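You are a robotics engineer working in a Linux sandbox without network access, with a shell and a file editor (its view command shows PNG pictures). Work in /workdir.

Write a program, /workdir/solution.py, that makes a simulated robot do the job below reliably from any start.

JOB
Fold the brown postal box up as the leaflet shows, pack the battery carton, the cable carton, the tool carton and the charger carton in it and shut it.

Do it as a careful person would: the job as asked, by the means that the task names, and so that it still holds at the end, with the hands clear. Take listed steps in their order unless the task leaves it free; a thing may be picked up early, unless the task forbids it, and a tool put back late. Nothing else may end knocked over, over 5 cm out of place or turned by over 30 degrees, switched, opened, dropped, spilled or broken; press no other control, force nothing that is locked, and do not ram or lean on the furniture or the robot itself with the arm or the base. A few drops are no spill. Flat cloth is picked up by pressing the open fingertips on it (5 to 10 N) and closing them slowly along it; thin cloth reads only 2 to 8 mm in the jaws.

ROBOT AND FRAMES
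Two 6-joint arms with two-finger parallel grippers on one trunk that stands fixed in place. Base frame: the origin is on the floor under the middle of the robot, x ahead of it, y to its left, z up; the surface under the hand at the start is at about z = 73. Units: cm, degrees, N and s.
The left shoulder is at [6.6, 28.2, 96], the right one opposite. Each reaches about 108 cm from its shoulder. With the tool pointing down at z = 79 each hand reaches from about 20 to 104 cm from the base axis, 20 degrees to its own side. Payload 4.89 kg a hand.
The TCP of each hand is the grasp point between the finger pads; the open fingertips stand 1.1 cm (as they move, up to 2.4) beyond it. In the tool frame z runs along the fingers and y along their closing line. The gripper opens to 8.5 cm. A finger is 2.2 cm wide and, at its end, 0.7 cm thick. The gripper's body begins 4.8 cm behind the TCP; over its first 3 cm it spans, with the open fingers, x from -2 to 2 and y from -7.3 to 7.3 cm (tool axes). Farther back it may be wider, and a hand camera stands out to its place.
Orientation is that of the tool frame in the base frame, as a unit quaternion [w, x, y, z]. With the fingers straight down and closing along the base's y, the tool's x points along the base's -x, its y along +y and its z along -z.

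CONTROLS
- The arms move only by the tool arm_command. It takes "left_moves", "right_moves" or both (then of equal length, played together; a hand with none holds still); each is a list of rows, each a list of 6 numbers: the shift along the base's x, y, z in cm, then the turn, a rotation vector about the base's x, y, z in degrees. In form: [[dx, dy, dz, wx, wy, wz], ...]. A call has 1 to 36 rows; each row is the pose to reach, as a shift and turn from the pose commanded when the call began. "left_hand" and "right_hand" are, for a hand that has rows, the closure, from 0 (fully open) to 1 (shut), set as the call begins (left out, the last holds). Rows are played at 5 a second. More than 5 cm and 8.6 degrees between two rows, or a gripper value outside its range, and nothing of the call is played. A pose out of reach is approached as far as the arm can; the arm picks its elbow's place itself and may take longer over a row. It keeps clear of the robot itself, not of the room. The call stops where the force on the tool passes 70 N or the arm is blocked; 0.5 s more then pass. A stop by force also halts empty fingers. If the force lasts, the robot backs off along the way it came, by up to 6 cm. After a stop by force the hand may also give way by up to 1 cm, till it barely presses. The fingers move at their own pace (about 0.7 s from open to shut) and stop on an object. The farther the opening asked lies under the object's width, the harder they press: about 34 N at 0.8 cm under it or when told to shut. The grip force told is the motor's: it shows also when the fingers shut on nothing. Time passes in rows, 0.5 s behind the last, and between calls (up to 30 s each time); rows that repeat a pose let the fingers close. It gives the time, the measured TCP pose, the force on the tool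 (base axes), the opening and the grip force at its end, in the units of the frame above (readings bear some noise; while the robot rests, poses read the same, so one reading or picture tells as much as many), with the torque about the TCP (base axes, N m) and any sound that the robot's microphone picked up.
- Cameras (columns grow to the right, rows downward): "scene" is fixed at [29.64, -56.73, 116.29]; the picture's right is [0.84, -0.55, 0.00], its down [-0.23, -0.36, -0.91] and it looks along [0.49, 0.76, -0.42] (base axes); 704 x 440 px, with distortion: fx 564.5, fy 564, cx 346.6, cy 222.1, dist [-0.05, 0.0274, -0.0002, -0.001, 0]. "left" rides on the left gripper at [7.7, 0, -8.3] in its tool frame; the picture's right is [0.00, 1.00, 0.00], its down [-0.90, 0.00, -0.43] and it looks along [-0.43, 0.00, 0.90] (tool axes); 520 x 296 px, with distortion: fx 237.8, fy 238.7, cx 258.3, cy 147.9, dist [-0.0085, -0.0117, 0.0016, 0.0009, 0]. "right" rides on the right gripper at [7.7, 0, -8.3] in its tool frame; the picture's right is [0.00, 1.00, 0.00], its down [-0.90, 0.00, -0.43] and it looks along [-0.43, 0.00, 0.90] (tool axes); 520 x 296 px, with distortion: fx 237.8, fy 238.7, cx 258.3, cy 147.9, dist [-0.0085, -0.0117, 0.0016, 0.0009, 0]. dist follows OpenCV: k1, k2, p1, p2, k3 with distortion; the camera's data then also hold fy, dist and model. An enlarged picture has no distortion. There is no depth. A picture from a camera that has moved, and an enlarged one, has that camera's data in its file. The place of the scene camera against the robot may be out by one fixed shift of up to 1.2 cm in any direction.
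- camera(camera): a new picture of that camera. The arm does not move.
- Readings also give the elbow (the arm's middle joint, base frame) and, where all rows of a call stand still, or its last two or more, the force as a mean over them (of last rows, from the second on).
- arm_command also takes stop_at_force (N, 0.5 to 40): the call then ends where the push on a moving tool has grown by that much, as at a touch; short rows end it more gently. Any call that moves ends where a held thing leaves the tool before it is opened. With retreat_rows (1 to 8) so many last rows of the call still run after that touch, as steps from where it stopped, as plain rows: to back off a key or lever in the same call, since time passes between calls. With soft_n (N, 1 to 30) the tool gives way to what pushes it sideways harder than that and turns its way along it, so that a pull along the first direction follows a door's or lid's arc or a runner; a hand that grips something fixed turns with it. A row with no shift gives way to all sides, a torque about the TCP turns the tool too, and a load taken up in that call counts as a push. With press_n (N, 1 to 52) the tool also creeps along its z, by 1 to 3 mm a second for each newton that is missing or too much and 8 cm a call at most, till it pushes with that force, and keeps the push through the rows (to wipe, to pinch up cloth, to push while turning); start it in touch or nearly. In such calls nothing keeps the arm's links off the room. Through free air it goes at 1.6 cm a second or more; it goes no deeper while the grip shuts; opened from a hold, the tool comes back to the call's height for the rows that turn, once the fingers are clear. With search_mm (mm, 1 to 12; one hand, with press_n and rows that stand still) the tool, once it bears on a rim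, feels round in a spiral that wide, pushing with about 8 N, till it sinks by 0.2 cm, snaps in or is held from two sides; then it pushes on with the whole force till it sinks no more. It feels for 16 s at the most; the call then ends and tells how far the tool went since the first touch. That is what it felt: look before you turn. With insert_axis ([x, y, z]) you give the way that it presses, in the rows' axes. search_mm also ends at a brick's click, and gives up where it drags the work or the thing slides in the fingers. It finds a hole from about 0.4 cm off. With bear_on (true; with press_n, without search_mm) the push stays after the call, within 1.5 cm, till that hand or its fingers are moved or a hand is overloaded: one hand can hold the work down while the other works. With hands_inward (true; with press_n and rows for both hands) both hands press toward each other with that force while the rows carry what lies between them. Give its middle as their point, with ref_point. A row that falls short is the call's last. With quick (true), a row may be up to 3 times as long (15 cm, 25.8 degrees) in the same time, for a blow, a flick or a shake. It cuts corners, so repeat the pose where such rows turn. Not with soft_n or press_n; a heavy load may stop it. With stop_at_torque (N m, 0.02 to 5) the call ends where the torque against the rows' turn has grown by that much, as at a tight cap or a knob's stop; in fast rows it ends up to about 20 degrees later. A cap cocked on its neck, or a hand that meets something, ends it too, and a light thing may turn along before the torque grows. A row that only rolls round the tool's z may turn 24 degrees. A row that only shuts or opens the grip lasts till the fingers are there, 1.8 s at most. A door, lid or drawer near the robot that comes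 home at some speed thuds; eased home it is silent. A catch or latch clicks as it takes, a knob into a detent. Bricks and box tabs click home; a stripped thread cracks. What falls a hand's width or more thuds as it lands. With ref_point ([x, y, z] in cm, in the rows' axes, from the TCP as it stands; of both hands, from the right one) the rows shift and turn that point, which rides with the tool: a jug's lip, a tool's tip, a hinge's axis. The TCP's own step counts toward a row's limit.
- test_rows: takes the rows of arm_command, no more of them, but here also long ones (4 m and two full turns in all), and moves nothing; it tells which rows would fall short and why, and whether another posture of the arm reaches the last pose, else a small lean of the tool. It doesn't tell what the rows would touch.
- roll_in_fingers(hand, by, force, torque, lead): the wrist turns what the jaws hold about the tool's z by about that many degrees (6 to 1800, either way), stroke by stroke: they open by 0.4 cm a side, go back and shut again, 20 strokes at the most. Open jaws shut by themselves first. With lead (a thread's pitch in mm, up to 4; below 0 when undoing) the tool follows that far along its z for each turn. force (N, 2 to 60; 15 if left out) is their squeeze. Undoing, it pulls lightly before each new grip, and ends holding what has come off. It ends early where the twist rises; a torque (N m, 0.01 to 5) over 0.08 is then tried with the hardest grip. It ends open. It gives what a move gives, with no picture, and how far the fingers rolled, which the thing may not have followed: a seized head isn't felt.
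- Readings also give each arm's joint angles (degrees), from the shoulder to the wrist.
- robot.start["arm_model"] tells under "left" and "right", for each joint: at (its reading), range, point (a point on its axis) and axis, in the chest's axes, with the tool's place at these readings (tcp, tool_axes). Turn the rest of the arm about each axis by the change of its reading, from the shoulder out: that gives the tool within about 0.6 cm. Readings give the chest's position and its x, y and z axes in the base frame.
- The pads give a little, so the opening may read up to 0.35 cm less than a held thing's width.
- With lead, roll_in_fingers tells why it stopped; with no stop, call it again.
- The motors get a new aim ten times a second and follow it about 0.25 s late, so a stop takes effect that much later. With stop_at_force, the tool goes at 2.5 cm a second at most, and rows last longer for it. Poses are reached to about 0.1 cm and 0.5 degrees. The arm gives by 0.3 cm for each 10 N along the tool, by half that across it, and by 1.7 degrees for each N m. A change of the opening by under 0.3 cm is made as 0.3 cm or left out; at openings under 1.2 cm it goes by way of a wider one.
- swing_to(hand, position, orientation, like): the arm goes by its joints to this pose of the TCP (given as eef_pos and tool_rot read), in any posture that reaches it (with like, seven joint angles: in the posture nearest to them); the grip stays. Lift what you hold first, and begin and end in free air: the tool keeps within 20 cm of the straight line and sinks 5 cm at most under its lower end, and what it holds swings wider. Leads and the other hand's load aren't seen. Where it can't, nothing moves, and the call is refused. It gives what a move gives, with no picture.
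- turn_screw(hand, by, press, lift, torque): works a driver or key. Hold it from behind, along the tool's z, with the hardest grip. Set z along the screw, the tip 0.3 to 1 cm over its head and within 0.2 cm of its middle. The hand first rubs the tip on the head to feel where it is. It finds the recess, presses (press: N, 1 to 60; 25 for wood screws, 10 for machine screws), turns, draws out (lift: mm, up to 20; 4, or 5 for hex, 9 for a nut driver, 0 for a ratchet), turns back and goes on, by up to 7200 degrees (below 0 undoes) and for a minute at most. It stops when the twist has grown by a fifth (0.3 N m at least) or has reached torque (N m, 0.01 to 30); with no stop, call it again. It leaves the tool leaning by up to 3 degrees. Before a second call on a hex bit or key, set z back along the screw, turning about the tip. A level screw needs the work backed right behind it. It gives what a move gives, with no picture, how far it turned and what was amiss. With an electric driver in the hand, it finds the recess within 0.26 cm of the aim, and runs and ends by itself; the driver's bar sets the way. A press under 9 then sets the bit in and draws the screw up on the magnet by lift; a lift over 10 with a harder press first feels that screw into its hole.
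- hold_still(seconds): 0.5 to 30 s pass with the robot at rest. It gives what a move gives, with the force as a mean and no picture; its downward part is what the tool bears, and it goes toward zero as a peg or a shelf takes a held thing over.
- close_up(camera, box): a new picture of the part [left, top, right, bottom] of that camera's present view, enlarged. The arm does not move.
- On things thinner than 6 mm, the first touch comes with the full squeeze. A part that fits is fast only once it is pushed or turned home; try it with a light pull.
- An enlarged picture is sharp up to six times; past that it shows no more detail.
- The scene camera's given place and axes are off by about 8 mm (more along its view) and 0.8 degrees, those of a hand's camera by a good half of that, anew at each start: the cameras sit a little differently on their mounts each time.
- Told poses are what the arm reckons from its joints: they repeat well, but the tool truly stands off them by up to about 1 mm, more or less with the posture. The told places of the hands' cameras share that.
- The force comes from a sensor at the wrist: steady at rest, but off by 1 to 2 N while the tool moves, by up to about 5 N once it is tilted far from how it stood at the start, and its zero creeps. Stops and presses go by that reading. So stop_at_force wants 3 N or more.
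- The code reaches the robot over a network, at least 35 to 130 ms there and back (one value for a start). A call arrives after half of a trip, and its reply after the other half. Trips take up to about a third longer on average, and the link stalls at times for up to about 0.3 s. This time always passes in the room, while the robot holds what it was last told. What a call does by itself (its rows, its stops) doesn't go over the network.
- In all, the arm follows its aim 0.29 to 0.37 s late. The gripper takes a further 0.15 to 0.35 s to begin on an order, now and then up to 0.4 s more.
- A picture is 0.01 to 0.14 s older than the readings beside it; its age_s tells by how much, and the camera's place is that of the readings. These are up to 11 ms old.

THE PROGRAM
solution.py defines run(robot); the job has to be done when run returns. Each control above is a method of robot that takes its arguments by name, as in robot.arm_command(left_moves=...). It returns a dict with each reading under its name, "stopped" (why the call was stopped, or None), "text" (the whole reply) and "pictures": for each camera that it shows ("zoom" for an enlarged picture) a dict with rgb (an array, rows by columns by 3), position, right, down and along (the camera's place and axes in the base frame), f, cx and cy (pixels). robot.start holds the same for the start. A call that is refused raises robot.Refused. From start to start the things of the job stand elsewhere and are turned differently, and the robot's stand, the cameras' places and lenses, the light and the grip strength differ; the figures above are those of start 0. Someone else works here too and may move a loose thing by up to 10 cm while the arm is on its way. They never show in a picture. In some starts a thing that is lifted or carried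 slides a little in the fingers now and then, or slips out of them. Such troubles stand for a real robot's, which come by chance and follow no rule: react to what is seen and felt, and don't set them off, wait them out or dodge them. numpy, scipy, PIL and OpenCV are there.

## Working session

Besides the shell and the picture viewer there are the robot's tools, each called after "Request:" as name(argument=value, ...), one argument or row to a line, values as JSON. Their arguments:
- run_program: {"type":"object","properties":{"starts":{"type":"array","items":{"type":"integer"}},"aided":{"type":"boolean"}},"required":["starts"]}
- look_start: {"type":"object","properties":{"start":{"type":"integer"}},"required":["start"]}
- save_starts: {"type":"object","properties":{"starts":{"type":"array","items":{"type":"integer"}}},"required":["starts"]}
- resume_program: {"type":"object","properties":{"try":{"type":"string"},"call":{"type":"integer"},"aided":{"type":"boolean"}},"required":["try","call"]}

Start 0 reads:
clock: 0.0
left_eef_pos: [60.76, 30.98, 104.05]
left_tool_rot: [0.0, 0.0, 1.0, 0.0]
left_ft_force: [0.0, 0.0, 0.0]
left_moment: [0.0, 0.0, 0.0]
left_grip_width: 8.52
left_finger_force: 0.0
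left_joint angles: [-2.5, 8.5, 0.0, 95.9, 104.4, 90.0, -2.5]
left_elbow: [12.31, 41.61, 138.01]
right_eef_pos: [55.4, -8.72, 100.51]
right_tool_rot: [0.0, 0.0, 1.0, 0.0]
right_ft_force: [0.0, 0.0, 0.0]
right_moment: [0.0, 0.0, 0.0]
right_grip_width: 8.52
right_finger_force: 0.0
right_joint angles: [21.0, 14.8, 0.0, 93.6, 108.4, 90.0, 20.9]
right_elbow: [15.9, -37.49, 137.11]
chest position: [0.0, 0.0, 96.01]
chest axes: [[1.0, 0.0, 0.0], [0.0, 1.0, 0.0], [0.0, 0.0, 1.0]]
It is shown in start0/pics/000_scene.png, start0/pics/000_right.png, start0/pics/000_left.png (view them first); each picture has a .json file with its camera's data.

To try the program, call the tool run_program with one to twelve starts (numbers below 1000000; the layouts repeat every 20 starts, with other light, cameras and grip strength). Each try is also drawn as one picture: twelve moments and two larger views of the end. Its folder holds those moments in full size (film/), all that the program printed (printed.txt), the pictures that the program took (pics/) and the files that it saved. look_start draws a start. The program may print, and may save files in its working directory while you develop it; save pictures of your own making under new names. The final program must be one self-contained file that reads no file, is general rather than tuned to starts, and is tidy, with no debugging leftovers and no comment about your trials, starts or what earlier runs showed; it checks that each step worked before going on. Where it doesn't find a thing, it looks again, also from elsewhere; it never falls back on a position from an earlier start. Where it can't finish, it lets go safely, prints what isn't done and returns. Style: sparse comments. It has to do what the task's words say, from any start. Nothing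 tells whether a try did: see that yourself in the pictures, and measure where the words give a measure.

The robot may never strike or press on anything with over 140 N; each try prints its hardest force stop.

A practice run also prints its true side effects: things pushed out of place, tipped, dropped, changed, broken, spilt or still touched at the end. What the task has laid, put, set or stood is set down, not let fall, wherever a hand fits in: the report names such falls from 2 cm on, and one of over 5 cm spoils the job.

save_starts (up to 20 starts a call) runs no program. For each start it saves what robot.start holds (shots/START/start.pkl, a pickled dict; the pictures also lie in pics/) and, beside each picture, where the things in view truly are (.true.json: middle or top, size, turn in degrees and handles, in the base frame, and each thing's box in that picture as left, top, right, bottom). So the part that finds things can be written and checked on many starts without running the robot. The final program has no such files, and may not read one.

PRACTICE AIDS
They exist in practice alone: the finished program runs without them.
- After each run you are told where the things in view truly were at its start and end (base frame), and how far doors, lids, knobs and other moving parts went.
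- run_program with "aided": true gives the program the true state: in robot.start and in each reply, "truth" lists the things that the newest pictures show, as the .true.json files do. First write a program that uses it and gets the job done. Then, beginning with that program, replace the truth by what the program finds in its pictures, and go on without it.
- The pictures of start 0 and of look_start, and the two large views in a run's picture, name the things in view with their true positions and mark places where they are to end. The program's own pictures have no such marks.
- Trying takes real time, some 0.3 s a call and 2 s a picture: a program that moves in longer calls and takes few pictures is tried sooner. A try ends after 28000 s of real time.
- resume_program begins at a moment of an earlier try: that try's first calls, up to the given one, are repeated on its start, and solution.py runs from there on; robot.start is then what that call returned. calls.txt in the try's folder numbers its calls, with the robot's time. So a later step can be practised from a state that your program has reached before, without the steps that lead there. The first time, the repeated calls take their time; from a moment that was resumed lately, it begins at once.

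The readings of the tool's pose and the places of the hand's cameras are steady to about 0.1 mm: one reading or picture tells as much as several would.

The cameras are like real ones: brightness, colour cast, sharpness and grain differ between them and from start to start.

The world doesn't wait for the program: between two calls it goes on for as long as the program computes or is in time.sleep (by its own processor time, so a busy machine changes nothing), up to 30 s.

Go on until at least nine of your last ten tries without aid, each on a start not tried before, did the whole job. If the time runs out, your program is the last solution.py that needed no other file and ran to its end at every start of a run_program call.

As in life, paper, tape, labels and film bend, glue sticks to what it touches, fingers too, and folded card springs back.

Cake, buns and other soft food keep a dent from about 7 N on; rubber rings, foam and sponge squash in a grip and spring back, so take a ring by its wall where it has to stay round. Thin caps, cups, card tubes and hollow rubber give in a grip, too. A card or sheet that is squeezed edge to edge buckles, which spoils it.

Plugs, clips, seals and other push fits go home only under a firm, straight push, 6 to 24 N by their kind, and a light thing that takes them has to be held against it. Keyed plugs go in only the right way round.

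```bash
cd /workdir && ls -laR . | head -50 && cat start0/pics/*.json; nproc; free -g; python3 -c "import cv2, scipy, numpy; print(cv2.__version__, scipy.__version__, numpy.__version__)"
```

```text
.:
total 16
drwxr-xr-x  4 agent agent 4096 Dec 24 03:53 .
drwxr-xr-x 22 root  root  4096 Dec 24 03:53 ..
drwxr-xr-x  2 agent agent 4096 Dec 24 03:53 pics
drwxr-xr-x  3 agent agent 4096 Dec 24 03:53 start0

./pics:
total 8
drwxr-xr-x 2 agent agent 4096 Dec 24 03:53 .
drwxr-xr-x 4 agent agent 4096 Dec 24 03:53 ..

./start0:
total 12
drwxr-xr-x 3 agent agent 4096 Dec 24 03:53 .
drwxr-xr-x 4 agent agent 4096 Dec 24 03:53 ..
drwxr-xr-x 2 agent agent 4096 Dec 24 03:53 pics

./start0/pics:
total 992
drwxr-xr-x 2 agent agent   4096 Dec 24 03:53 .
drwxr-xr-x 3 agent agent   4096 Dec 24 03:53 ..
-rw-r--r-- 1 agent agent    273 Jan  1  1970 000_left.json
-rw-r--r-- 1 agent agent 251978 Jan  1  1970 000_left.png
-rw-r--r-- 1 agent agent    272 Jan  1  1970 000_right.json
-rw-r--r-- 1 agent agent 260062 Jan  1  1970 000_right.png
-rw-r--r-- 1 agent agent    273 Jan  1  1970 000_scene.json
-rw-r--r-- 1 agent agent 477284 Jan  1  1970 000_scene.png
{"position": [52.97, 30.96, 112.36], "right": [0.0009, 1.0, 0.0001], "down": [0.9026, -0.0008, 0.4305], "along": [0.4305, -0.0003, -0.9026], "f": 237.8, "cx": 258.3, "cy": 147.9, "fy": 238.7, "dist": [-0.0085, -0.0117, 0.0016, 0.0009, 0], "model": "radial", "age_s": 0.036}{"position": [47.66, -8.68, 108.82], "right": [0.0004, 1.0, 0.0014], "down": [0.9024, -0.0009, 0.4309], "along": [0.4309, 0.0011, -0.9024], "f": 237.8, "cx": 258.3, "cy": 147.9, "fy": 238.7, "dist": [-0.0085, -0.0117, 0.0016, 0.0009, 0], "model": "radial", "age_s": 0.031}{"position": [29.64, -56.73, 116.29], "right": [0.8385, -0.545, 0.0], "down": [-0.2312, -0.3557, -0.9055], "along":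 [0.4935, 0.7593, -0.4243], "f": 564.5, "cx": 346.6, "cy": 222.1, "fy": 564.0, "dist": [-0.05, 0.0274, -0.0002, -0.001, 0], "model": "radial", "age_s": 0.043}2
               total        used        free      shared  buff/cache   available
Mem:               3           0           3           0           0           3
Swap:              0           0           0
4.12.0 1.16.1 2.3.5
```

View /workdir/start0/pics/000_scene.png

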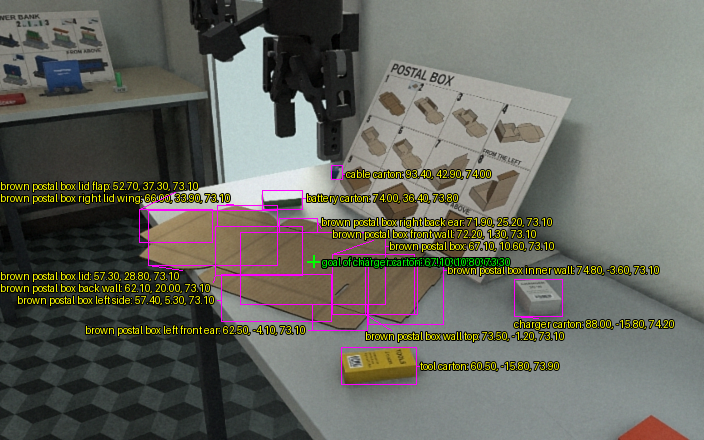

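View /workdir/start0/pics/000_right.png

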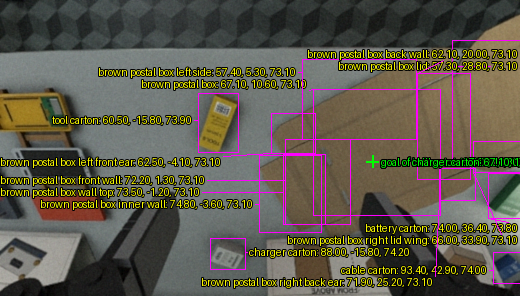

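View /workdir/start0/pics/000_left.png

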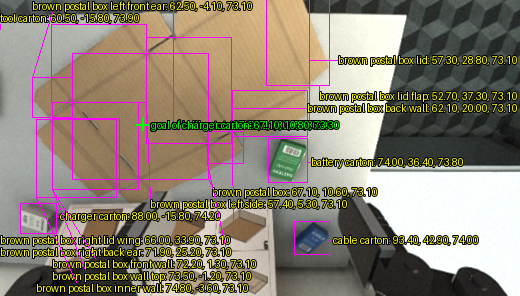

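Request:
save_starts(
  starts=[0,1,2,3,4,5,6,7,8,9,10,11,12,13,14,15,16,17,18,19],
)

```text
shots/0: start.pkl, pics/000_scene.true.json, pics/000_right.true.json, pics/000_left.true.json
shots/1: start.pkl, pics/000_scene.true.json, pics/000_right.true.json, pics/000_left.true.json
shots/2: start.pkl, pics/000_scene.true.json, pics/000_right.true.json, pics/000_left.true.json
shots/3: start.pkl, pics/000_scene.true.json, pics/000_right.true.json, pics/000_left.true.json
shots/4: start.pkl, pics/000_scene.true.json, pics/000_right.true.json, pics/000_left.true.json
shots/5: start.pkl, pics/000_scene.true.json, pics/000_right.true.json, pics/000_left.true.json
shots/6: start.pkl, pics/000_scene.true.json, pics/000_right.true.json, pics/000_left.true.json
shots/7: start.pkl, pics/000_scene.true.json, pics/000_right.true.json, pics/000_left.true.json
shots/8: start.pkl, pics/000_scene.true.json, pics/000_right.true.json, pics/000_left.true.json
shots/9: start.pkl, pics/000_scene.true.json, pics/000_right.true.json, pics/000_left.true.json
shots/10: start.pkl, pics/000_scene.true.json, pics/000_right.true.json, pics/000_left.true.json
shots/11: start.pkl, pics/000_scene.true.json, pics/000_right.true.json, pics/000_left.true.json
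shots/12: start.pkl, pics/000_scene.true.json, pics/000_right.true.json, pics/000_left.true.json
shots/13: start.pkl, pics/000_scene.true.json, pics/000_right.true.json, pics/000_left.true.json
shots/14: start.pkl, pics/000_scene.true.json, pics/000_right.true.json, pics/000_left.true.json
shots/15: start.pkl, pics/000_scene.true.json, pics/000_right.true.json, pics/000_left.true.json
shots/16: start.pkl, pics/000_scene.true.json, pics/000_right.true.json, pics/000_left.true.json
shots/17: start.pkl, pics/000_scene.true.json, pics/000_right.true.json, pics/000_left.true.json
shots/18: start.pkl, pics/000_scene.true.json, pics/000_right.true.json, pics/000_left.true.json
shots/19: start.pkl, pics/000_scene.true.json, pics/000_right.true.json, pics/000_left.true.json
```

```bash
cd /workdir && ls -R shots/0; python3 -c "
import json,pickle
d=json.load(open('shots/0/pics/000_scene.true.json'))
print(type(d))
for x in (d if isinstance(d,list) else d.items()): print(x)
s=pickle.load(open('shots/0/start.pkl','rb'))
for k,v in s.items():
    if k=='pictures':
        for c,p in v.items(): print(c,{a:(b if a!='rgb' else b.shape) for a,b in p.items()})
    else: print(k,':',v)
"
```

```text
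shots/0:
pics
start.pkl

shots/0/pics:
000_left.json
000_left.png
000_left.true.json
000_right.json
000_right.png
000_right.true.json
000_scene.json
000_scene.png
000_scene.true.json
<class 'dict'>
('time_s', 0.0)
('things', [{'name': 'brown postal box', 'centre': [67.1, 10.6, 73.1], 'size': [17.3, 16.3, 0.3], 'yaw': 28.0, 'tilt': 0, 'foot_top_z': [73.0, 73.3], 'box': [240, 232, 385, 304]}, {'name': 'battery carton', 'centre': [74.0, 36.4, 73.8], 'size': [4.8, 7.4, 1.7], 'yaw': -108.0, 'tilt': 0, 'foot_top_z': [73.0, 74.7], 'box': [262, 190, 302, 209]}, {'name': 'brown postal box inside', 'top': [67.1, 10.8, 73.3], 'size': [14.6, 12.6], 'yaw': 28.0}, {'name': 'cable carton', 'centre': [93.4, 42.9, 74.0], 'size': [4.2, 6.6, 2.0], 'yaw': 53.0, 'tilt': 0, 'foot_top_z': [73.0, 75.0], 'box': [331, 165, 342, 179]}, {'name': 'tool carton', 'centre': [60.5, -15.8, 73.9], 'size': [3.4, 8.4, 1.8], 'yaw': -113.0, 'tilt': 0, 'foot_top_z': [73.0, 74.8], 'box': [341, 347, 416, 384]}, {'name': 'charger carton', 'centre': [88.0, -15.8, 74.2], 'size': [4.4, 5.4, 2.4], 'yaw': -25.0, 'tilt': 0, 'foot_top_z': [73.0, 75.4], 'box': [514, 279, 562, 316]}, {'name': 'brown postal box left front ear', 'centre': [62.5, -4.1, 73.1], 'handles': [[64.4, -5.7, 73.1]], 'moves': 'turns', 'axis': [-0.88, -0.48, 0.0], 'pivot': [61.0, -1.6, 73.1], 'now': -0.0, 'shut_open': [90.0, 0.0], 'box': [312, 304, 367, 330]}, {'name': 'brown postal box left side', 'centre': [57.4, 5.3, 73.1], 'moves': 'turns', 'axis': [-0.48, 0.88, 0.0], 'pivot': [59.5, 6.5, 73.1], 'now': 0.0, 'shut_open': [90.0, 0.0], 'box': [221, 274, 331, 321]}, {'name': 'brown postal box lid', 'centre': [57.3, 28.8, 73.1], 'moves': 'turns', 'axis': [0.88, 0.48, 0.0], 'pivot': [60.9, 22.1, 73.1], 'now': -0.0, 'shut_open': [90.0, 0.0], 'box': [148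, 210, 277, 265]}, {'name': 'brown postal box right lid wing', 'centre': [66.0, 33.9, 73.1], 'handles': [[66.7, 35.6, 73.1]], 'moves': 'turns', 'axis': [0.48, -0.88, 0.0], 'pivot': [64.5, 32.7, 73.1], 'now': 0.0, 'shut_open': [90.0, 0.0], 'box': [217, 205, 277, 226]}, {'name': 'brown postal box lid flap', 'centre': [52.7, 37.3, 73.1], 'handles': [[52.1, 38.4, 73.1]], 'moves': 'turns', 'axis': [0.88, 0.48, 0.0], 'pivot': [53.6, 35.5, 73.1], 'now': 0.0, 'shut_open': [90.0, 0.0], 'box': [139, 209, 212, 242]}, {'name': 'brown postal box back wall', 'centre': [62.1, 20.0, 73.1], 'moves': 'turns', 'axis': [0.88, 0.48, 0.0], 'pivot': [63.3, 17.8, 73.1], 'now': -0.0, 'shut_open': [90.0, 0.0], 'box': [215, 226, 302, 275]}, {'name': 'brown postal box right back ear', 'centre': [71.9, 25.2, 73.1], 'handles': [[70.5, 26.8, 73.1]], 'moves': 'turns', 'axis': [0.88, 0.48, 0.0], 'pivot': [73.2, 22.8, 73.1], 'now': 0.0, 'shut_open': [90.0, 0.0], 'box': [279, 218, 317, 232]}, {'name': 'brown postal box front wall', 'centre': [72.2, 1.3, 73.1], 'moves': 'turns', 'axis': [-0.88, -0.48, 0.0], 'pivot': [71.0, 3.4, 73.1], 'now': -0.0, 'shut_open': [90.0, 0.0], 'box': [332, 254, 414, 314]}, {'name': 'brown postal box wall top', 'centre': [73.5, -1.2, 73.1], 'moves': 'turns', 'axis': [-0.88, -0.48, 0.0], 'pivot': [73.4, -0.9, 73.1], 'now': -0.0, 'shut_open': [90.0, 0.0], 'box': [365, 261, 417, 314]}, {'name': 'brown postal box inner wall', 'centre': [74.8, -3.6, 73.1], 'handles': [[75.6, -5.0, 73.1]], 'moves': 'turns', 'axis': [-0.88, -0.48, 0.0], 'pivot': [73.7, -1.5, 73.1], 'now': -0.0, 'shut_open': [90.0, 0.0], 'box': [368, 263, 443, 324]}])
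stopped : None
text : clock: 0.0
left_eef_pos: [60.76, 30.98, 104.05]
left_tool_rot: [0.0, 0.0, 1.0, 0.0]
left_ft_force: [0.0, 0.0, 0.0]
left_moment: [0.0, 0.0, 0.0]
left_grip_width: 8.52
left_finger_force: 0.0
left_joint angles: [-2.5, 8.5, 0.0, 95.9, 104.4, 90.0, -2.5]
left_elbow: [12.31, 41.61, 138.01]
right_eef_pos: [55.4, -8.72, 100.51]
right_tool_rot: [0.0, 0.0, 1.0, 0.0]
right_ft_force: [0.0, 0.0, 0.0]
right_moment: [0.0, 0.0, 0.0]
right_grip_width: 8.52
right_finger_force: 0.0
right_joint angles: [21.0, 14.8, 0.0, 93.6, 108.4, 90.0, 20.9]
right_elbow: [15.9, -37.49, 137.11]
chest position: [0.0, 0.0, 96.01]
chest axes: [[1.0, 0.0, 0.0], [0.0, 1.0, 0.0], [0.0, 0.0, 1.0]]
clock : 0.0
left_eef_pos : [60.76, 30.98, 104.05]
left_tool_rot : [0.0, 0.0, 1.0, 0.0]
left_ft_force : [0.0, 0.0, 0.0]
left_moment : [0.0, 0.0, 0.0]
left_grip_width : 8.52
left_finger_force : 0.0
left_joint angles : [-2.5, 8.5, 0.0, 95.9, 104.4, 90.0, -2.5]
left_elbow : [12.31, 41.61, 138.01]
right_eef_pos : [55.4, -8.72, 100.51]
right_tool_rot : [0.0, 0.0, 1.0, 0.0]
right_ft_force : [0.0, 0.0, 0.0]
right_moment : [0.0, 0.0, 0.0]
right_grip_width : 8.52
right_finger_force : 0.0
right_joint angles : [21.0, 14.8, 0.0, 93.6, 108.4, 90.0, 20.9]
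right_elbow : [15.9, -37.49, 137.11]
chest position : [0.0, 0.0, 96.01]
chest axes : [[1.0, 0.0, 0.0], [0.0, 1.0, 0.0], [0.0, 0.0, 1.0]]
scene {'position': array([ 29.64, -56.73, 116.29]), 'right': array([ 0.8385, -0.545 ,  0.    ]), 'down': array([-0.2312, -0.3557, -0.9055]), 'along': array([ 0.4935,  0.7593, -0.4243]), 'f': 564.5, 'cx': 346.6, 'cy': 222.1, 'fy': 564.0, 'dist': array([-0.05  ,  0.0274, -0.0002, -0.001 ,  0.    ]), 'model': 'radial', 'age_s': 0.043, 'rgb': (440, 704, 3)}
right {'position': array([ 47.66,  -8.68, 108.82]), 'right': array([4.0e-04, 1.0e+00, 1.4e-03]), 'down': array([ 9.024e-01, -9.000e-04,  4.309e-01]), 'along': array([ 0.4309,  0.0011, -0.9024]), 'f': 237.8, 'cx': 258.3, 'cy': 147.9, 'fy': 238.7, 'dist': array([-0.0085, -0.0117,  0.0016,  0.0009,  0.    ]), 'model': 'radial', 'age_s': 0.031, 'rgb': (296, 520, 3)}
left {'position': array([ 52.97,  30.96, 112.36]), 'right': array([9.e-04, 1.e+00, 1.e-04]), 'down': array([ 9.026e-01, -8.000e-04,  4.305e-01]), 'along': array([ 4.305e-01, -3.000e-04, -9.026e-01]), 'f': 237.8, 'cx': 258.3, 'cy': 147.9, 'fy': 238.7, 'dist': array([-0.0085, -0.0117,  0.0016,  0.0009,  0.    ]), 'model': 'radial', 'age_s': 0.036, 'rgb': (296, 520, 3)}
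arm_model : {'left': {'at': [-2.52, 8.48, 0.0, 95.94, 104.39, 89.98, -2.55], 'range': [[-170.0, 170.0], [-95.0, 112.0], [0.0, 0.0], [2.0, 164.0], [-66.0, 273.0], [-170.0, 170.0], [-175.0, 175.0]], 'point': [[6.0, 42.0, 0.0], [6.61, 28.21, 0.0], [6.61, 28.21, 0.0], [12.29, 41.58, 42.04], [50.22, 43.25, 32.28], [50.78, 30.56, 32.28], [60.76, 31.0, 22.27]], 'axis': [[0.0, 0.0, -1.0], [-0.044, 0.999, 0.0], [0.0, 0.0, 0.0], [-0.044, 0.999, 0.0], [0.044, -0.999, 0.0], [0.999, 0.044, -0.0004], [0.0004, 0.0004, 1.0]], 'slides': [False, False, False, False, False, False, False], 'tcp': [60.76, 30.99, 8.07], 'tool_axes': [[-1.0, 0.0004, 0.0004], [0.0004, 1.0, -0.0004], [-0.0004, -0.0004, -1.0]]}, 'right': {'at': [20.96, 14.78, 0.0, 93.62, 108.41, 89.97, 20.93], 'range': [[-170.0, 170.0], [-95.0, 112.0], [0.0, 0.0], [2.0, 164.0], [-66.0, 273.0], [-170.0, 170.0], [-175.0, 175.0]], 'point': [[6.0, -42.0, 0.0], [1.06, -29.11, 0.0], [1.06, -29.11, 0.0], [15.87, -37.47, 41.09], [50.61, -24.16, 28.72], [46.06, -12.3, 28.72], [55.4, -8.72, 18.73]], 'axis': [[0.0, 0.0, 1.0], [-0.3578, 0.9338, 0.0], [0.0, 0.0, 0.0], [-0.3578, 0.9338, 0.0], [0.3578, -0.9338, 0.0], [-0.9338, -0.3578, -0.0002], [0.0, 0.0006, -1.0]], 'slides': [False, False, False, False, False, False, False], 'tcp': [55.4, -8.71, 4.52], 'tool_axes': [[-1.0, -0.0005, 0.0], [-0.0005, 1.0, 0.0006], [0.0, 0.0006, -1.0]]}}
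```

```bash
cd /workdir && mkdir -p tmp && python3 -c "
import json,pickle,cv2,numpy as np
for half in range(2):
  ims=[]
  for s in range(half*10,half*10+10):
    d=pickle.load(open(f'shots/{s}/start.pkl','rb'))
    p=d['pictures']
    a=p['scene']['rgb']; 
    a=cv2.resize(a,(474,296))
    row=np.hstack([a,p['left']['rgb'][::-1,::-1],p['right']['rgb'][::-1,::-1]]).copy()
    cv2.putText(row,str(s),(5,25),0,1,(255,255,0),2)
    ims.append(row)
  cv2.imwrite(f'tmp/all{half}a.png',np.vstack(ims[:5])[:,:,::-1])
  cv2.imwrite(f'tmp/all{half}b.png',np.vstack(ims[5:])[:,:,::-1])
for s in range(20):
    T={}
    for c in ['scene','left','right']:
        for t in json.load(open(f'shots/{s}/pics/000_{c}.true.json'))['things']: T[t['name']]=t
    d=pickle.load(open(f'shots/{s}/start.pkl','rb'))
    print(s,'L',d['left_eef_pos'],'R',d['right_eef_pos'],d['chest position'],'cam',d['pictures']['scene']['position'])
    for n,t in T.items():
        if 'moves' not in t: print('   ',n,t.get('centre',t.get('top')),t['size'],t['yaw'])
"
```

```text
0 L [60.76, 30.98, 104.05] R [55.4, -8.72, 100.51] [0.0, 0.0, 96.01] cam [ 29.64 -56.73 116.29]
    brown postal box [67.1, 10.6, 73.1] [17.3, 16.3, 0.3] 28.0
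    battery carton [74.0, 36.4, 73.8] [4.8, 7.4, 1.7] -108.0
    brown postal box inside [67.1, 10.8, 73.3] [14.6, 12.6] 28.0
    cable carton [93.4, 42.9, 74.0] [4.2, 6.6, 2.0] 53.0
    tool carton [60.5, -15.8, 73.9] [3.4, 8.4, 1.8] -113.0
    charger carton [88.0, -15.8, 74.2] [4.4, 5.4, 2.4] -25.0
1 L [67.02, 39.74, 107.02] R [54.6, -12.78, 96.64] [-0.0, -0.01, 96.0] cam [  14.59 -109.29  121.11]
    brown postal box [56.6, 6.8, 73.1] [17.3, 16.3, 0.3] 3.0
    battery carton [48.9, 44.1, 73.8] [4.8, 7.4, 1.7] -65.0
    brown postal box inside [56.6, 7.0, 73.3] [14.6, 12.6] 3.0
    cable carton [72.4, 46.9, 74.0] [4.2, 6.6, 2.0] 83.0
    tool carton [64.9, -32.2, 73.9] [3.4, 8.4, 1.8] -44.0
    charger carton [72.4, -18.5, 74.2] [4.4, 5.4, 2.4] 129.0
2 L [55.09, 37.24, 100.09] R [55.78, -5.35, 106.75] [0.0, -0.0, 96.0] cam [  3.8  119.68 110.33]
    brown postal box [54.4, 18.0, 73.1] [17.3, 16.3, 0.3] -174.0
    battery carton [42.2, 43.3, 73.8] [4.8, 7.4, 1.7] 58.0
    brown postal box inside [54.4, 17.8, 73.3] [14.6, 12.6] -174.0
    cable carton [55.9, 42.4, 74.0] [4.2, 6.6, 2.0] 48.0
    tool carton [49.0, -22.8, 73.9] [3.4, 8.4, 1.8] 36.0
    charger carton [60.6, -32.5, 74.2] [4.4, 5.4, 2.4] -164.0
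    postal box leaflet [79.0, 1.5, 86.3] [42.0, 19.3, 26.5] -89.0
3 L [59.18, 36.55, 98.64] R [58.18, -16.16, 102.8] [0.01, -0.01, 96.0] cam [-16.8  107.21 110.97]
    brown postal box [59.8, 5.0, 73.1] [17.3, 16.3, 0.3] 0.0
    battery carton [48.4, 45.8, 73.8] [4.8, 7.4, 1.7] -141.0
    brown postal box inside [59.8, 5.2, 73.3] [14.6, 12.6] 0.0
    cable carton [74.9, 42.8, 74.0] [4.2, 6.6, 2.0] -164.0
    tool carton [46.8, -16.3, 73.9] [3.4, 8.4, 1.8] 49.0
    charger carton [57.5, -29.3, 74.2] [4.4, 5.4, 2.4] 148.0
4 L [65.66, 24.28, 96.52] R [62.06, -18.72, 104.61] [-0.01, 0.01, 95.99] cam [ 30.76 -74.72 113.1 ]
    brown postal box [61.8, -2.7, 73.1] [17.3, 16.3, 0.3] 20.0
    battery carton [56.3, 35.7, 73.8] [4.8, 7.4, 1.7] 90.0
    brown postal box inside [61.7, -2.5, 73.3] [14.6, 12.6] 20.0
    cable carton [68.1, 37.0, 74.0] [4.2, 6.6, 2.0] 106.0
    tool carton [64.8, -31.4, 73.9] [3.4, 8.4, 1.8] 180.0
    charger carton [73.7, -26.8, 74.2] [4.4, 5.4, 2.4] -38.0
5 L [61.9, 24.31, 104.25] R [60.18, -23.18, 103.66] [-0.01, 0.02, 95.99] cam [  8.5   67.31 121.08]
    brown postal box [52.5, -5.9, 73.1] [17.3, 16.3, 0.3] 14.0
    battery carton [46.2, 33.7, 73.8] [4.8, 7.4, 1.7] -73.0
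    brown postal box inside [52.4, -5.8, 73.3] [14.6, 12.6] 14.0
    cable carton [61.8, 33.8, 74.0] [4.2, 6.6, 2.0] -98.0
    tool carton [44.3, -39.8, 73.9] [3.4, 8.4, 1.8] 53.0
    charger carton [66.3, -28.3, 74.2] [4.4, 5.4, 2.4] -122.0
    postal box leaflet [78.4, 1.0, 86.3] [42.0, 19.3, 26.5] -90.0
6 L [55.36, 8.92, 104.49] R [54.53, -31.59, 105.51] [0.02, 0.0, 95.99] cam [-10.85  87.07 124.21]
    brown postal box [61.1, -14.4, 73.1] [17.3, 16.3, 0.3] 12.0
    battery carton [50.8, 24.9, 73.8] [4.8, 7.4, 1.7] 65.0
    brown postal box inside [61.1, -14.2, 73.3] [14.6, 12.6] 12.0
    cable carton [79.1, 14.3, 74.0] [4.2, 6.6, 2.0] 157.0
    tool carton [77.2, -46.7, 73.9] [3.4, 8.4, 1.8] 171.0
    charger carton [69.0, -42.1, 74.2] [4.4, 5.4, 2.4] 175.0
7 L [57.19, 28.34, 106.16] R [57.59, -20.15, 97.75] [-0.01, -0.01, 96.0] cam [  1.85 -59.92 109.64]
    brown postal box [67.3, 2.4, 73.1] [17.3, 16.3, 0.3] -10.0
    battery carton [64.2, 41.2, 73.8] [4.8, 7.4, 1.7] -112.0
    brown postal box inside [67.3, 2.5, 73.3] [14.6, 12.6] -10.0
    cable carton [89.6, 34.0, 74.0] [4.2, 6.6, 2.0] -9.0
    tool carton [72.6, -29.2, 73.9] [3.4, 8.4, 1.8] 136.0
    charger carton [82.5, -35.5, 74.2] [4.4, 5.4, 2.4] -151.0
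8 L [65.17, 22.48, 98.57] R [73.1, -29.75, 96.5] [0.01, -0.01, 95.99] cam [ 31.51 -83.55 110.25]
    brown postal box [58.8, -3.5, 73.1] [17.3, 16.3, 0.3] 30.0
    battery carton [56.9, 36.5, 73.8] [4.8, 7.4, 1.7] -175.0
    brown postal box inside [58.7, -3.4, 73.3] [14.6, 12.6] 30.0
    cable carton [67.4, 39.1, 74.0] [4.2, 6.6, 2.0] -87.0
    tool carton [62.2, -35.7, 73.9] [3.4, 8.4, 1.8] -155.0
    charger carton [49.0, -22.4, 74.2] [4.4, 5.4, 2.4] 33.0
    red pressure pad [71.5, -49.5, 74.3] [12.3, 5.8, 0.8] -90.0
    new screen [62.5, -49.5, 74.0] [12.3, 5.8, 0.2] -90.0
    postal box leaflet [88.3, 8.0, 86.3] [42.0, 19.3, 26.5] -87.0
9 L [53.19, 17.64, 98.45] R [69.79, -37.15, 103.98] [-0.0, -0.0, 96.02] cam [   5.58 -109.47  116.29]
    brown postal box [64.7, -5.9, 73.1] [17.3, 16.3, 0.3] 0.0
    battery carton [73.5, 31.1, 73.8] [4.8, 7.4, 1.7] 64.0
    brown postal box inside [64.7, -5.8, 73.3] [14.6, 12.6] 0.0
    cable carton [57.8, 33.8, 74.0] [4.2, 6.6, 2.0] 54.0
    tool carton [51.9, -28.4, 73.9] [3.4, 8.4, 1.8] 44.0
    charger carton [78.2, -32.9, 74.2] [4.4, 5.4, 2.4] 72.0
    red pressure pad [71.5, -54.5, 74.3] [12.3, 5.8, 0.8] -90.0
    new screen [62.5, -54.5, 74.0] [12.3, 5.8, 0.2] -90.0
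10 L [69.27, 22.37, 98.9] R [69.4, -33.06, 102.11] [-0.0, 0.0, 95.99] cam [ 23.53  61.85 123.15]
    brown postal box [71.2, -7.6, 73.1] [17.3, 16.3, 0.3] -2.0
    battery carton [65.5, 31.5, 73.8] [4.8, 7.4, 1.7] -132.0
    brown postal box inside [71.2, -7.4, 73.3] [14.6, 12.6] -2.0
    cable carton [88.0, 25.9, 74.0] [4.2, 6.6, 2.0] 167.0
    tool carton [64.3, -34.4, 73.9] [3.4, 8.4, 1.8] 21.0
    charger carton [74.3, -37.2, 74.2] [4.4, 5.4, 2.4] 129.0
11 L [71.98, 33.81, 100.4] R [66.38, -22.64, 98.16] [0.01, -0.02, 96.0] cam [ 16.83 -75.2  105.74]
    brown postal box [54.1, 4.7, 73.1] [17.3, 16.3, 0.3] 1.0
    battery carton [42.0, 40.5, 73.8] [4.8, 7.4, 1.7] 22.0
    brown postal box inside [54.1, 4.9, 73.3] [14.6, 12.6] 1.0
    cable carton [68.2, 41.0, 74.0] [4.2, 6.6, 2.0] -48.0
    tool carton [50.7, -32.8, 73.9] [3.4, 8.4, 1.8] 105.0
    charger carton [64.1, -21.8, 74.2] [4.4, 5.4, 2.4] 162.0
    postal box leaflet [79.0, 0.7, 86.3] [42.0, 19.3, 26.5] -89.0
    red pressure pad [61.5, -49.5, 74.3] [12.3, 5.8, 0.8] -90.0
12 L [59.43, 32.52, 105.02] R [72.03, -34.17, 100.07] [0.01, -0.01, 95.99] cam [ 39.66  82.13 120.26]
    brown postal box [66.4, -2.9, 73.1] [17.3, 16.3, 0.3] 7.0
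    battery carton [64.5, 37.0, 73.8] [4.8, 7.4, 1.7] -137.0
    brown postal box inside [66.4, -2.8, 73.3] [14.6, 12.6] 7.0
    cable carton [77.3, 39.4, 74.0] [4.2, 6.6, 2.0] 129.0
    tool carton [56.1, -28.4, 73.9] [3.4, 8.4, 1.8] 48.0
    charger carton [74.8, -27.0, 74.2] [4.4, 5.4, 2.4] -73.0
    red pressure pad [76.5, -49.5, 74.3] [12.3, 5.8, 0.8] -90.0
    new screen [67.5, -49.5, 74.0] [12.3, 5.8, 0.2] -90.0
    wooden parts rest [67.5, -49.5, 73.4] [8.4, 25.0, 0.9] -90.0
    open yellow phone [58.5, -49.5, 74.3] [12.3, 5.8, 0.8] -90.0
13 L [70.61, 22.4, 99.84] R [64.28, -37.52, 106.89] [0.0, 0.0, 95.98] cam [ 24.36 -89.07 103.1 ]
    brown postal box [53.3, -9.3, 73.2] [17.3, 16.3, 0.3] 19.0
    battery carton [55.8, 28.0, 73.8] [4.8, 7.4, 1.7] -32.0
    brown postal box inside [53.2, -9.1, 73.3] [14.6, 12.6] 19.0
    cable carton [68.8, 29.7, 74.0] [4.2, 6.6, 2.0] -29.0
    tool carton [50.2, -39.1, 73.9] [3.4, 8.4, 1.8] 94.0
    charger carton [41.0, -31.8, 74.2] [4.4, 5.4, 2.4] 118.0
    postal box leaflet [78.9, -0.6, 86.3] [42.0, 19.3, 26.5] -89.0
    red pressure pad [61.5, -59.5, 74.3] [12.3, 5.8, 0.8] -90.0
14 L [55.24, 9.38, 105.51] R [67.99, -39.05, 102.72] [0.01, 0.01, 96.0] cam [ 14.63 -83.04 107.72]
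    brown postal box [61.3, -14.8, 73.1] [17.3, 16.3, 0.3] 16.0
    battery carton [69.2, 19.6, 73.8] [4.8, 7.4, 1.7] -94.0
    brown postal box inside [61.3, -14.6, 73.3] [14.6, 12.6] 16.0
    cable carton [72.8, 27.6, 74.0] [4.2, 6.6, 2.0] -27.0
    tool carton [60.5, -45.1, 73.9] [3.4, 8.4, 1.8] 163.0
    charger carton [77.0, -35.2, 74.2] [4.4, 5.4, 2.4] 59.0
15 L [54.19, 14.28, 105.47] R [61.21, -40.76, 104.53] [0.01, -0.0, 95.99] cam [ 26.78 -91.14 109.51]
    brown postal box [51.2, -10.6, 73.1] [17.3, 16.3, 0.3] -8.0
    battery carton [42.1, 25.5, 73.8] [4.8, 7.4, 1.7] 67.0
    brown postal box inside [51.3, -10.5, 73.3] [14.6, 12.6] -8.0
    cable carton [65.9, 29.1, 74.0] [4.2, 6.6, 2.0] 102.0
    tool carton [51.0, -40.5, 73.9] [3.4, 8.4, 1.8] -172.0
    charger carton [65.8, -32.1, 74.2] [4.4, 5.4, 2.4] -13.0
    red pressure pad [61.5, -59.5, 74.3] [12.3, 5.8, 0.8] -90.0
    new screen [52.5, -59.5, 74.0] [12.3, 5.8, 0.2] -90.0
16 L [64.55, 4.43, 96.7] R [56.48, -38.58, 106.13] [-0.0, -0.01, 96.0] cam [ 19.27 -89.77 111.96]
    brown postal box [57.8, -17.8, 73.1] [17.3, 16.3, 0.3] 1.0
    battery carton [53.4, 23.8, 73.8] [4.8, 7.4, 1.7] -136.0
    brown postal box inside [57.8, -17.6, 73.3] [14.6, 12.6] 1.0
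    cable carton [66.4, 21.8, 74.0] [4.2, 6.6, 2.0] -133.0
    tool carton [65.5, -43.0, 73.9] [3.4, 8.4, 1.8] -139.0
    charger carton [50.4, -46.8, 74.2] [4.4, 5.4, 2.4] 150.0
    postal box leaflet [83.5, -12.0, 86.3] [42.0, 19.3, 26.5] -92.0
17 L [52.27, 20.31, 98.24] R [65.97, -37.14, 96.94] [0.01, 0.01, 96.0] cam [ -1.39  59.22 114.65]
    brown postal box [63.1, -13.4, 73.1] [17.3, 16.3, 0.3] -4.0
    battery carton [51.3, 31.3, 73.8] [4.8, 7.4, 1.7] 71.0
    brown postal box inside [63.1, -13.2, 73.3] [14.6, 12.6] -4.0
    cable carton [65.5, 30.4, 74.0] [4.2, 6.6, 2.0] 18.0
    tool carton [65.3, -46.3, 73.9] [3.4, 8.4, 1.8] -164.0
    charger carton [81.2, -35.0, 74.2] [4.4, 5.4, 2.4] 138.0
    new screen [62.5, -59.5, 74.0] [12.3, 5.8, 0.2] -90.0
    red pressure pad [71.5, -59.5, 74.3] [12.3, 5.8, 0.8] -90.0
18 L [66.07, 20.67, 96.83] R [60.13, -35.09, 96.68] [-0.01, 0.01, 95.99] cam [ 23.61 -84.48 115.1 ]
    brown postal box [59.0, -12.4, 73.1] [17.3, 16.3, 0.3] 13.0
    battery carton [67.9, 21.3, 73.8] [4.8, 7.4, 1.7] -116.0
    brown postal box inside [59.0, -12.2, 73.3] [14.6, 12.6] 13.0
    cable carton [78.5, 23.3, 74.0] [4.2, 6.6, 2.0] 151.0
    tool carton [61.7, -39.0, 73.9] [3.4, 8.4, 1.8] 99.0
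    charger carton [76.9, -40.0, 74.2] [4.4, 5.4, 2.4] 34.0
19 L [55.07, 10.61, 96.29] R [52.33, -31.15, 97.27] [-0.0, 0.01, 96.0] cam [  9.06  64.04 111.99]
    brown postal box [61.8, -14.6, 73.1] [17.3, 16.3, 0.3] 3.0
    battery carton [52.2, 31.9, 73.8] [4.8, 7.4, 1.7] 116.0
    brown postal box inside [61.8, -14.5, 73.3] [14.6, 12.6] 3.0
    cable carton [65.5, 30.6, 74.0] [4.2, 6.6, 2.0] -163.0
    tool carton [64.3, -40.7, 73.9] [3.4, 8.4, 1.8] 169.0
    charger carton [81.6, -37.3, 74.2] [4.4, 5.4, 2.4] 136.0
```

View /workdir/tmp/all0a.png

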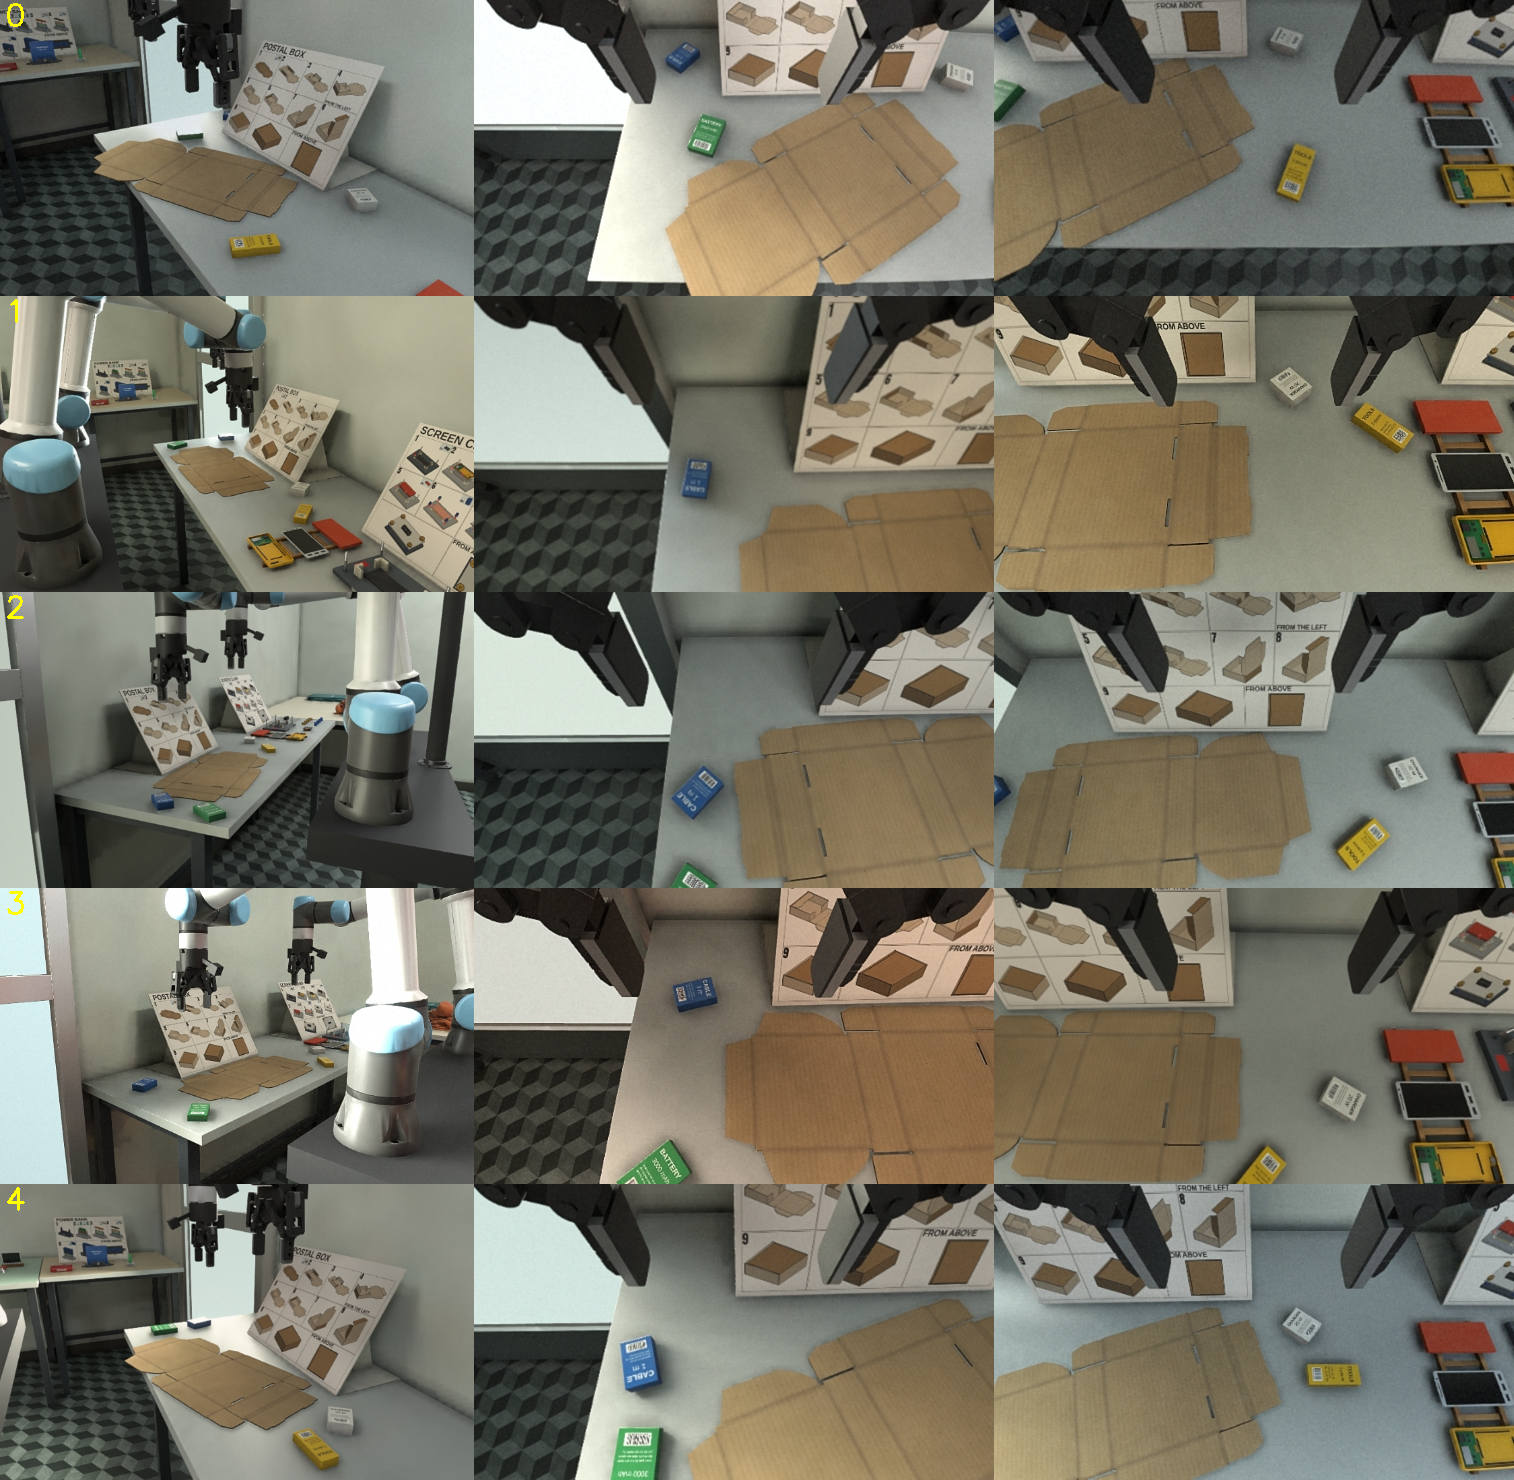

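```bash
cd /workdir && cat > solution.py <<'EOF'
import numpy as np, cv2, pickle
def run(robot):
    s=robot.start
    def go(hand,target,rot=(0,0,0)):
        cur=np.array(state[hand]); d=np.array(target)-cur
        n=int(max(np.linalg.norm(d)/4,np.linalg.norm(rot)/7))+1
        rows=[[*(d*(i+1)/n),*(np.array(rot)*(i+1)/n)] for i in range(n)]
        rows=[[float(v) for v in r] for r in rows]
        r=robot.arm_command(**{hand+'_moves':rows})
        state[hand]=target
        print(r['text']); print(list(r.keys()), list(r['pictures'].keys()))
        return r
    state={'left':s['left_eef_pos'],'right':s['right_eef_pos']}
    go('left',[50,45,110])
    go('right',[58,1.5,100],(0,-30,0))
    r=robot.camera(camera='right')
    out=[r]
    for box in ([100,20,420,202],[140,30,260,98],[260,30,380,98],[140,90,260,158],[260,90,380,158],[140,140,260,208],[260,140,380,208]):
        r=robot.close_up(camera='right',box=box); out.append(r)
        print(r['text'], r['pictures']['zoom']['rgb'].shape)
    go('right',[50,8,108],(0,55,0))
    r=robot.camera(camera='right'); out.append(r)
    r=robot.close_up(camera='right',box=[0,0,520,296]); out.append(r)
    for box in ([40,40,300,230],[240,40,500,230]):
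        r=robot.close_up(camera='right',box=box); out.append(r)
    pickle.dump(out,open('out.pkl','wb'))
EOF
```

```text
(no output)
```

Request:
run_program(
  starts=[2],
  aided=true,
)

```text
start 2: the program ran to its end; ended at 7 s after 15 calls; force stops 0; side effects: none; picture: runs/002_start2/film.png
truly, at the start (base frame, cm): brown postal box middle [54.4, 18.0, 73.1], turned -174.0 degrees; battery carton middle [42.2, 43.3, 73.8], turned 58.0 degrees; brown postal box inside top [54.4, 17.8, 73.3], turned -174.0 degrees; cable carton middle [55.9, 42.4, 74.0], turned 48.0 degrees; tool carton middle [49.0, -22.8, 73.9], turned 36.0 degrees; charger carton middle [60.6, -32.5, 74.2], turned -164.0 degrees; brown postal box inner wall middle [52.8, 34.1, 73.1], turned to 0.0 degrees (shut 90.0, open 0.0); brown postal box wall top middle [53.1, 31.3, 73.1], turned to -0.0 degrees (shut 90.0, open 0.0); brown postal box front wall middle [53.4, 28.6, 73.1], turned to -0.0 degrees (shut 90.0, open 0.0); brown postal box left front ear middle [64.4, 29.7, 73.1], turned to -0.0 degrees (shut 90.0, open 0.0); brown postal box right front ear middle [42.3, 27.6, 73.1], turned to -0.0 degrees (shut 90.0, open 0.0); brown postal box lid middle [56.4, -2.7, 73.1], turned to 0.0 degrees (shut 90.0, open 0.0); brown postal box left side middle [65.4, 19.0, 73.1], turned to 0.0 degrees (shut 90.0, open 0.0); brown postal box lid flap middle [57.3, -12.3, 73.1], turned to 0.0 degrees (shut 90.0, open 0.0); postal box leaflet middle [79.0, 1.5, 86.3], turned -89.0 degrees; brown postal box right lid wing middle [46.4, -3.9, 73.1], turned to 0.0 degrees (shut 90.0, open 0.0)
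truly, at the end (base frame, cm): brown postal box middle [54.4, 18.0, 73.1], turned -174.0 degrees; battery carton middle [42.2, 43.3, 73.8], turned 58.0 degrees; brown postal box inside top [54.4, 17.8, 73.3], turned -174.0 degrees; cable carton middle [55.9, 42.4, 74.0], turned 48.0 degrees; tool carton middle [49.0, -22.8, 73.9], turned 36.0 degrees; charger carton middle [60.6, -32.5, 74.2], turned -164.0 degrees; brown postal box back wall middle [55.4, 7.4, 73.1], turned to -0.0 degrees (shut 90.0, open 0.0); brown postal box right back ear middle [44.4, 6.4, 73.1], turned to 0.0 degrees (shut 90.0, open 0.0); brown postal box right side middle [43.3, 16.9, 73.1], turned to 0.0 degrees (shut 90.0, open 0.0); brown postal box lid middle [56.4, -2.7, 73.1], turned to 0.0 degrees (shut 90.0, open 0.0); brown postal box right lid wing middle [46.4, -3.9, 73.1], turned to 0.0 degrees (shut 90.0, open 0.0); brown postal box left back ear middle [66.4, 8.5, 73.1], turned to 0.0 degrees (shut 90.0, open 0.0); brown postal box inner wall middle [52.8, 34.1, 73.1], turned to 0.0 degrees (shut 90.0, open 0.0); postal box leaflet middle [79.0, 1.5, 86.3], turned -89.0 degrees; brown postal box wall top middle [53.1, 31.3, 73.1], turned to -0.0 degrees (shut 90.0, open 0.0); brown postal box left side middle [65.4, 19.0, 73.1], turned to 0.0 degrees (shut 90.0, open 0.0)
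truly, parts that move: brown postal box inner wall turns from 90 (shut) to 0 (open) degrees: 0 at the start, 0 to 0 on the way, 0 at the end; brown postal box wall top turns from 90 (shut) to 0 (open) degrees: -0 at the start, -0 to -0 on the way, -0 at the end; brown postal box front wall turns from 90 (shut) to 0 (open) degrees: -0 at the start, -0 to -0 on the way, -0 at the end; brown postal box left front ear turns from 90 (shut) to 0 (open) degrees: -0 at the start, -0 to -0 on the way, -0 at the end; brown postal box right front ear turns from 90 (shut) to 0 (open) degrees: -0 at the start, -0 to -0 on the way, -0 at the end; brown postal box lid turns from 90 (shut) to 0 (open) degrees: 0 at the start, 0 to 0 on the way, 0 at the end; brown postal box left side turns from 90 (shut) to 0 (open) degrees: 0 at the start, 0 to 0 on the way, 0 at the end; brown postal box lid flap turns from 90 (shut) to 0 (open) degrees: 0 at the start, 0 to 0 on the way, 0 at the end
 137.9]
right_eef_pos: [57.99, 1.46, 100.04]
right_tool_rot: [0.259, 0.001, 0.966, 0.0]
right_ft_force: [-0.3, -1.1, 0.0]
right_moment: [0.14, -0.03, 0.08]
right_grip_width: 8.52
right_finger_force: 0.1
right_joint angles: [34.3, 19.7, 0.0, 99.8, 145.0, 106.4, 30.7]
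right_elbow: [17.39, -33.29, 136.01]
right joints allow a turn about the tool's z of: [140.0, -200.0]
chest position: [-0.01, -0.0, 96.0]
chest axes: [[1.0, 0.0, 0.0001], [0.0, 1.0, 0.0], [-0.0001, 0.0, 1.0]]
['stopped', 'text', 'clock', 'left_eef_pos', 'left_tool_rot', 'left_ft_force', 'left_moment', 'left_grip_width', 'left_finger_force', 'left_joint angles', 'left_elbow', 'right_eef_pos', 'right_tool_rot', 'right_ft_force', 'right_moment', 'right_grip_width', 'right_finger_force', 'right_joint angles', 'right_elbow', "right joints allow a turn about the tool's z of", 'chest position', 'chest axes', 'truth', 'pictures'] []
1.60 times; it has an f, cx and cy of its own (295, 520, 3)
4.28 times; it has an f, cx and cy of its own (295, 520, 3)
4.29 times; it has an f, cx and cy of its own (295, 520, 3)
4.31 times; it has an f, cx and cy of its own (295, 520, 3)
4.32 times; it has an f, cx and cy of its own (295, 520, 3)
4.31 times; it has an f, cx and cy of its own (295, 520, 3)
4.33 times; it has an f, cx and cy of its own (295, 520, 3)
clock: 6.5
left_eef_pos: [49.96, 44.98, 110.01]
left_tool_rot: [0.0, -0.001, 1.0, 0.0]
left_ft_force: [-0.4, 0.4, 0.0]
left_moment: [-0.06, -0.07, 0.01]
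left_grip_width: 8.52
left_finger_force: 0.1
left_joint angles: [-21.6, -9.6, 0.0, 105.0, 95.4, 90.0, -21.5]
left_elbow: [-0.31, 38.8, 137.9]
right_eef_pos: [49.96, 7.99, 108.05]
right_tool_rot: [-0.212, 0.001, 0.977, -0.001]
right_ft_force: [-0.7, 0.2, -0.1]
right_moment: [0.01, -0.12, -0.02]
right_grip_width: 8.52
right_finger_force: 0.0
right_joint angles: [32.3, 34.3, 0.0, 52.0, 65.2, 77.2, 30.0]
right_elbow: [25.89, -28.61, 131.1]
right joints allow a turn about the tool's z of: [140.0, -200.0]
chest position: [0.0, -0.0, 96.0]
chest axes: [[1.0, 0.0, 0.0], [0.0, 1.0, 0.0], [0.0, 0.0, 1.0]]
['stopped', 'text', 'clock', 'left_eef_pos', 'left_tool_rot', 'left_ft_force', 'left_moment', 'left_grip_width', 'left_finger_force', 'left_joint angles', 'left_elbow', 'right_eef_pos', 'right_tool_rot', 'right_ft_force', 'right_moment', 'right_grip_width', 'right_finger_force', 'right_joint angles', 'right_elbow', "right joints allow a turn about the tool's z of", 'chest position', 'chest axes', 'truth', 'pictures'] []
```

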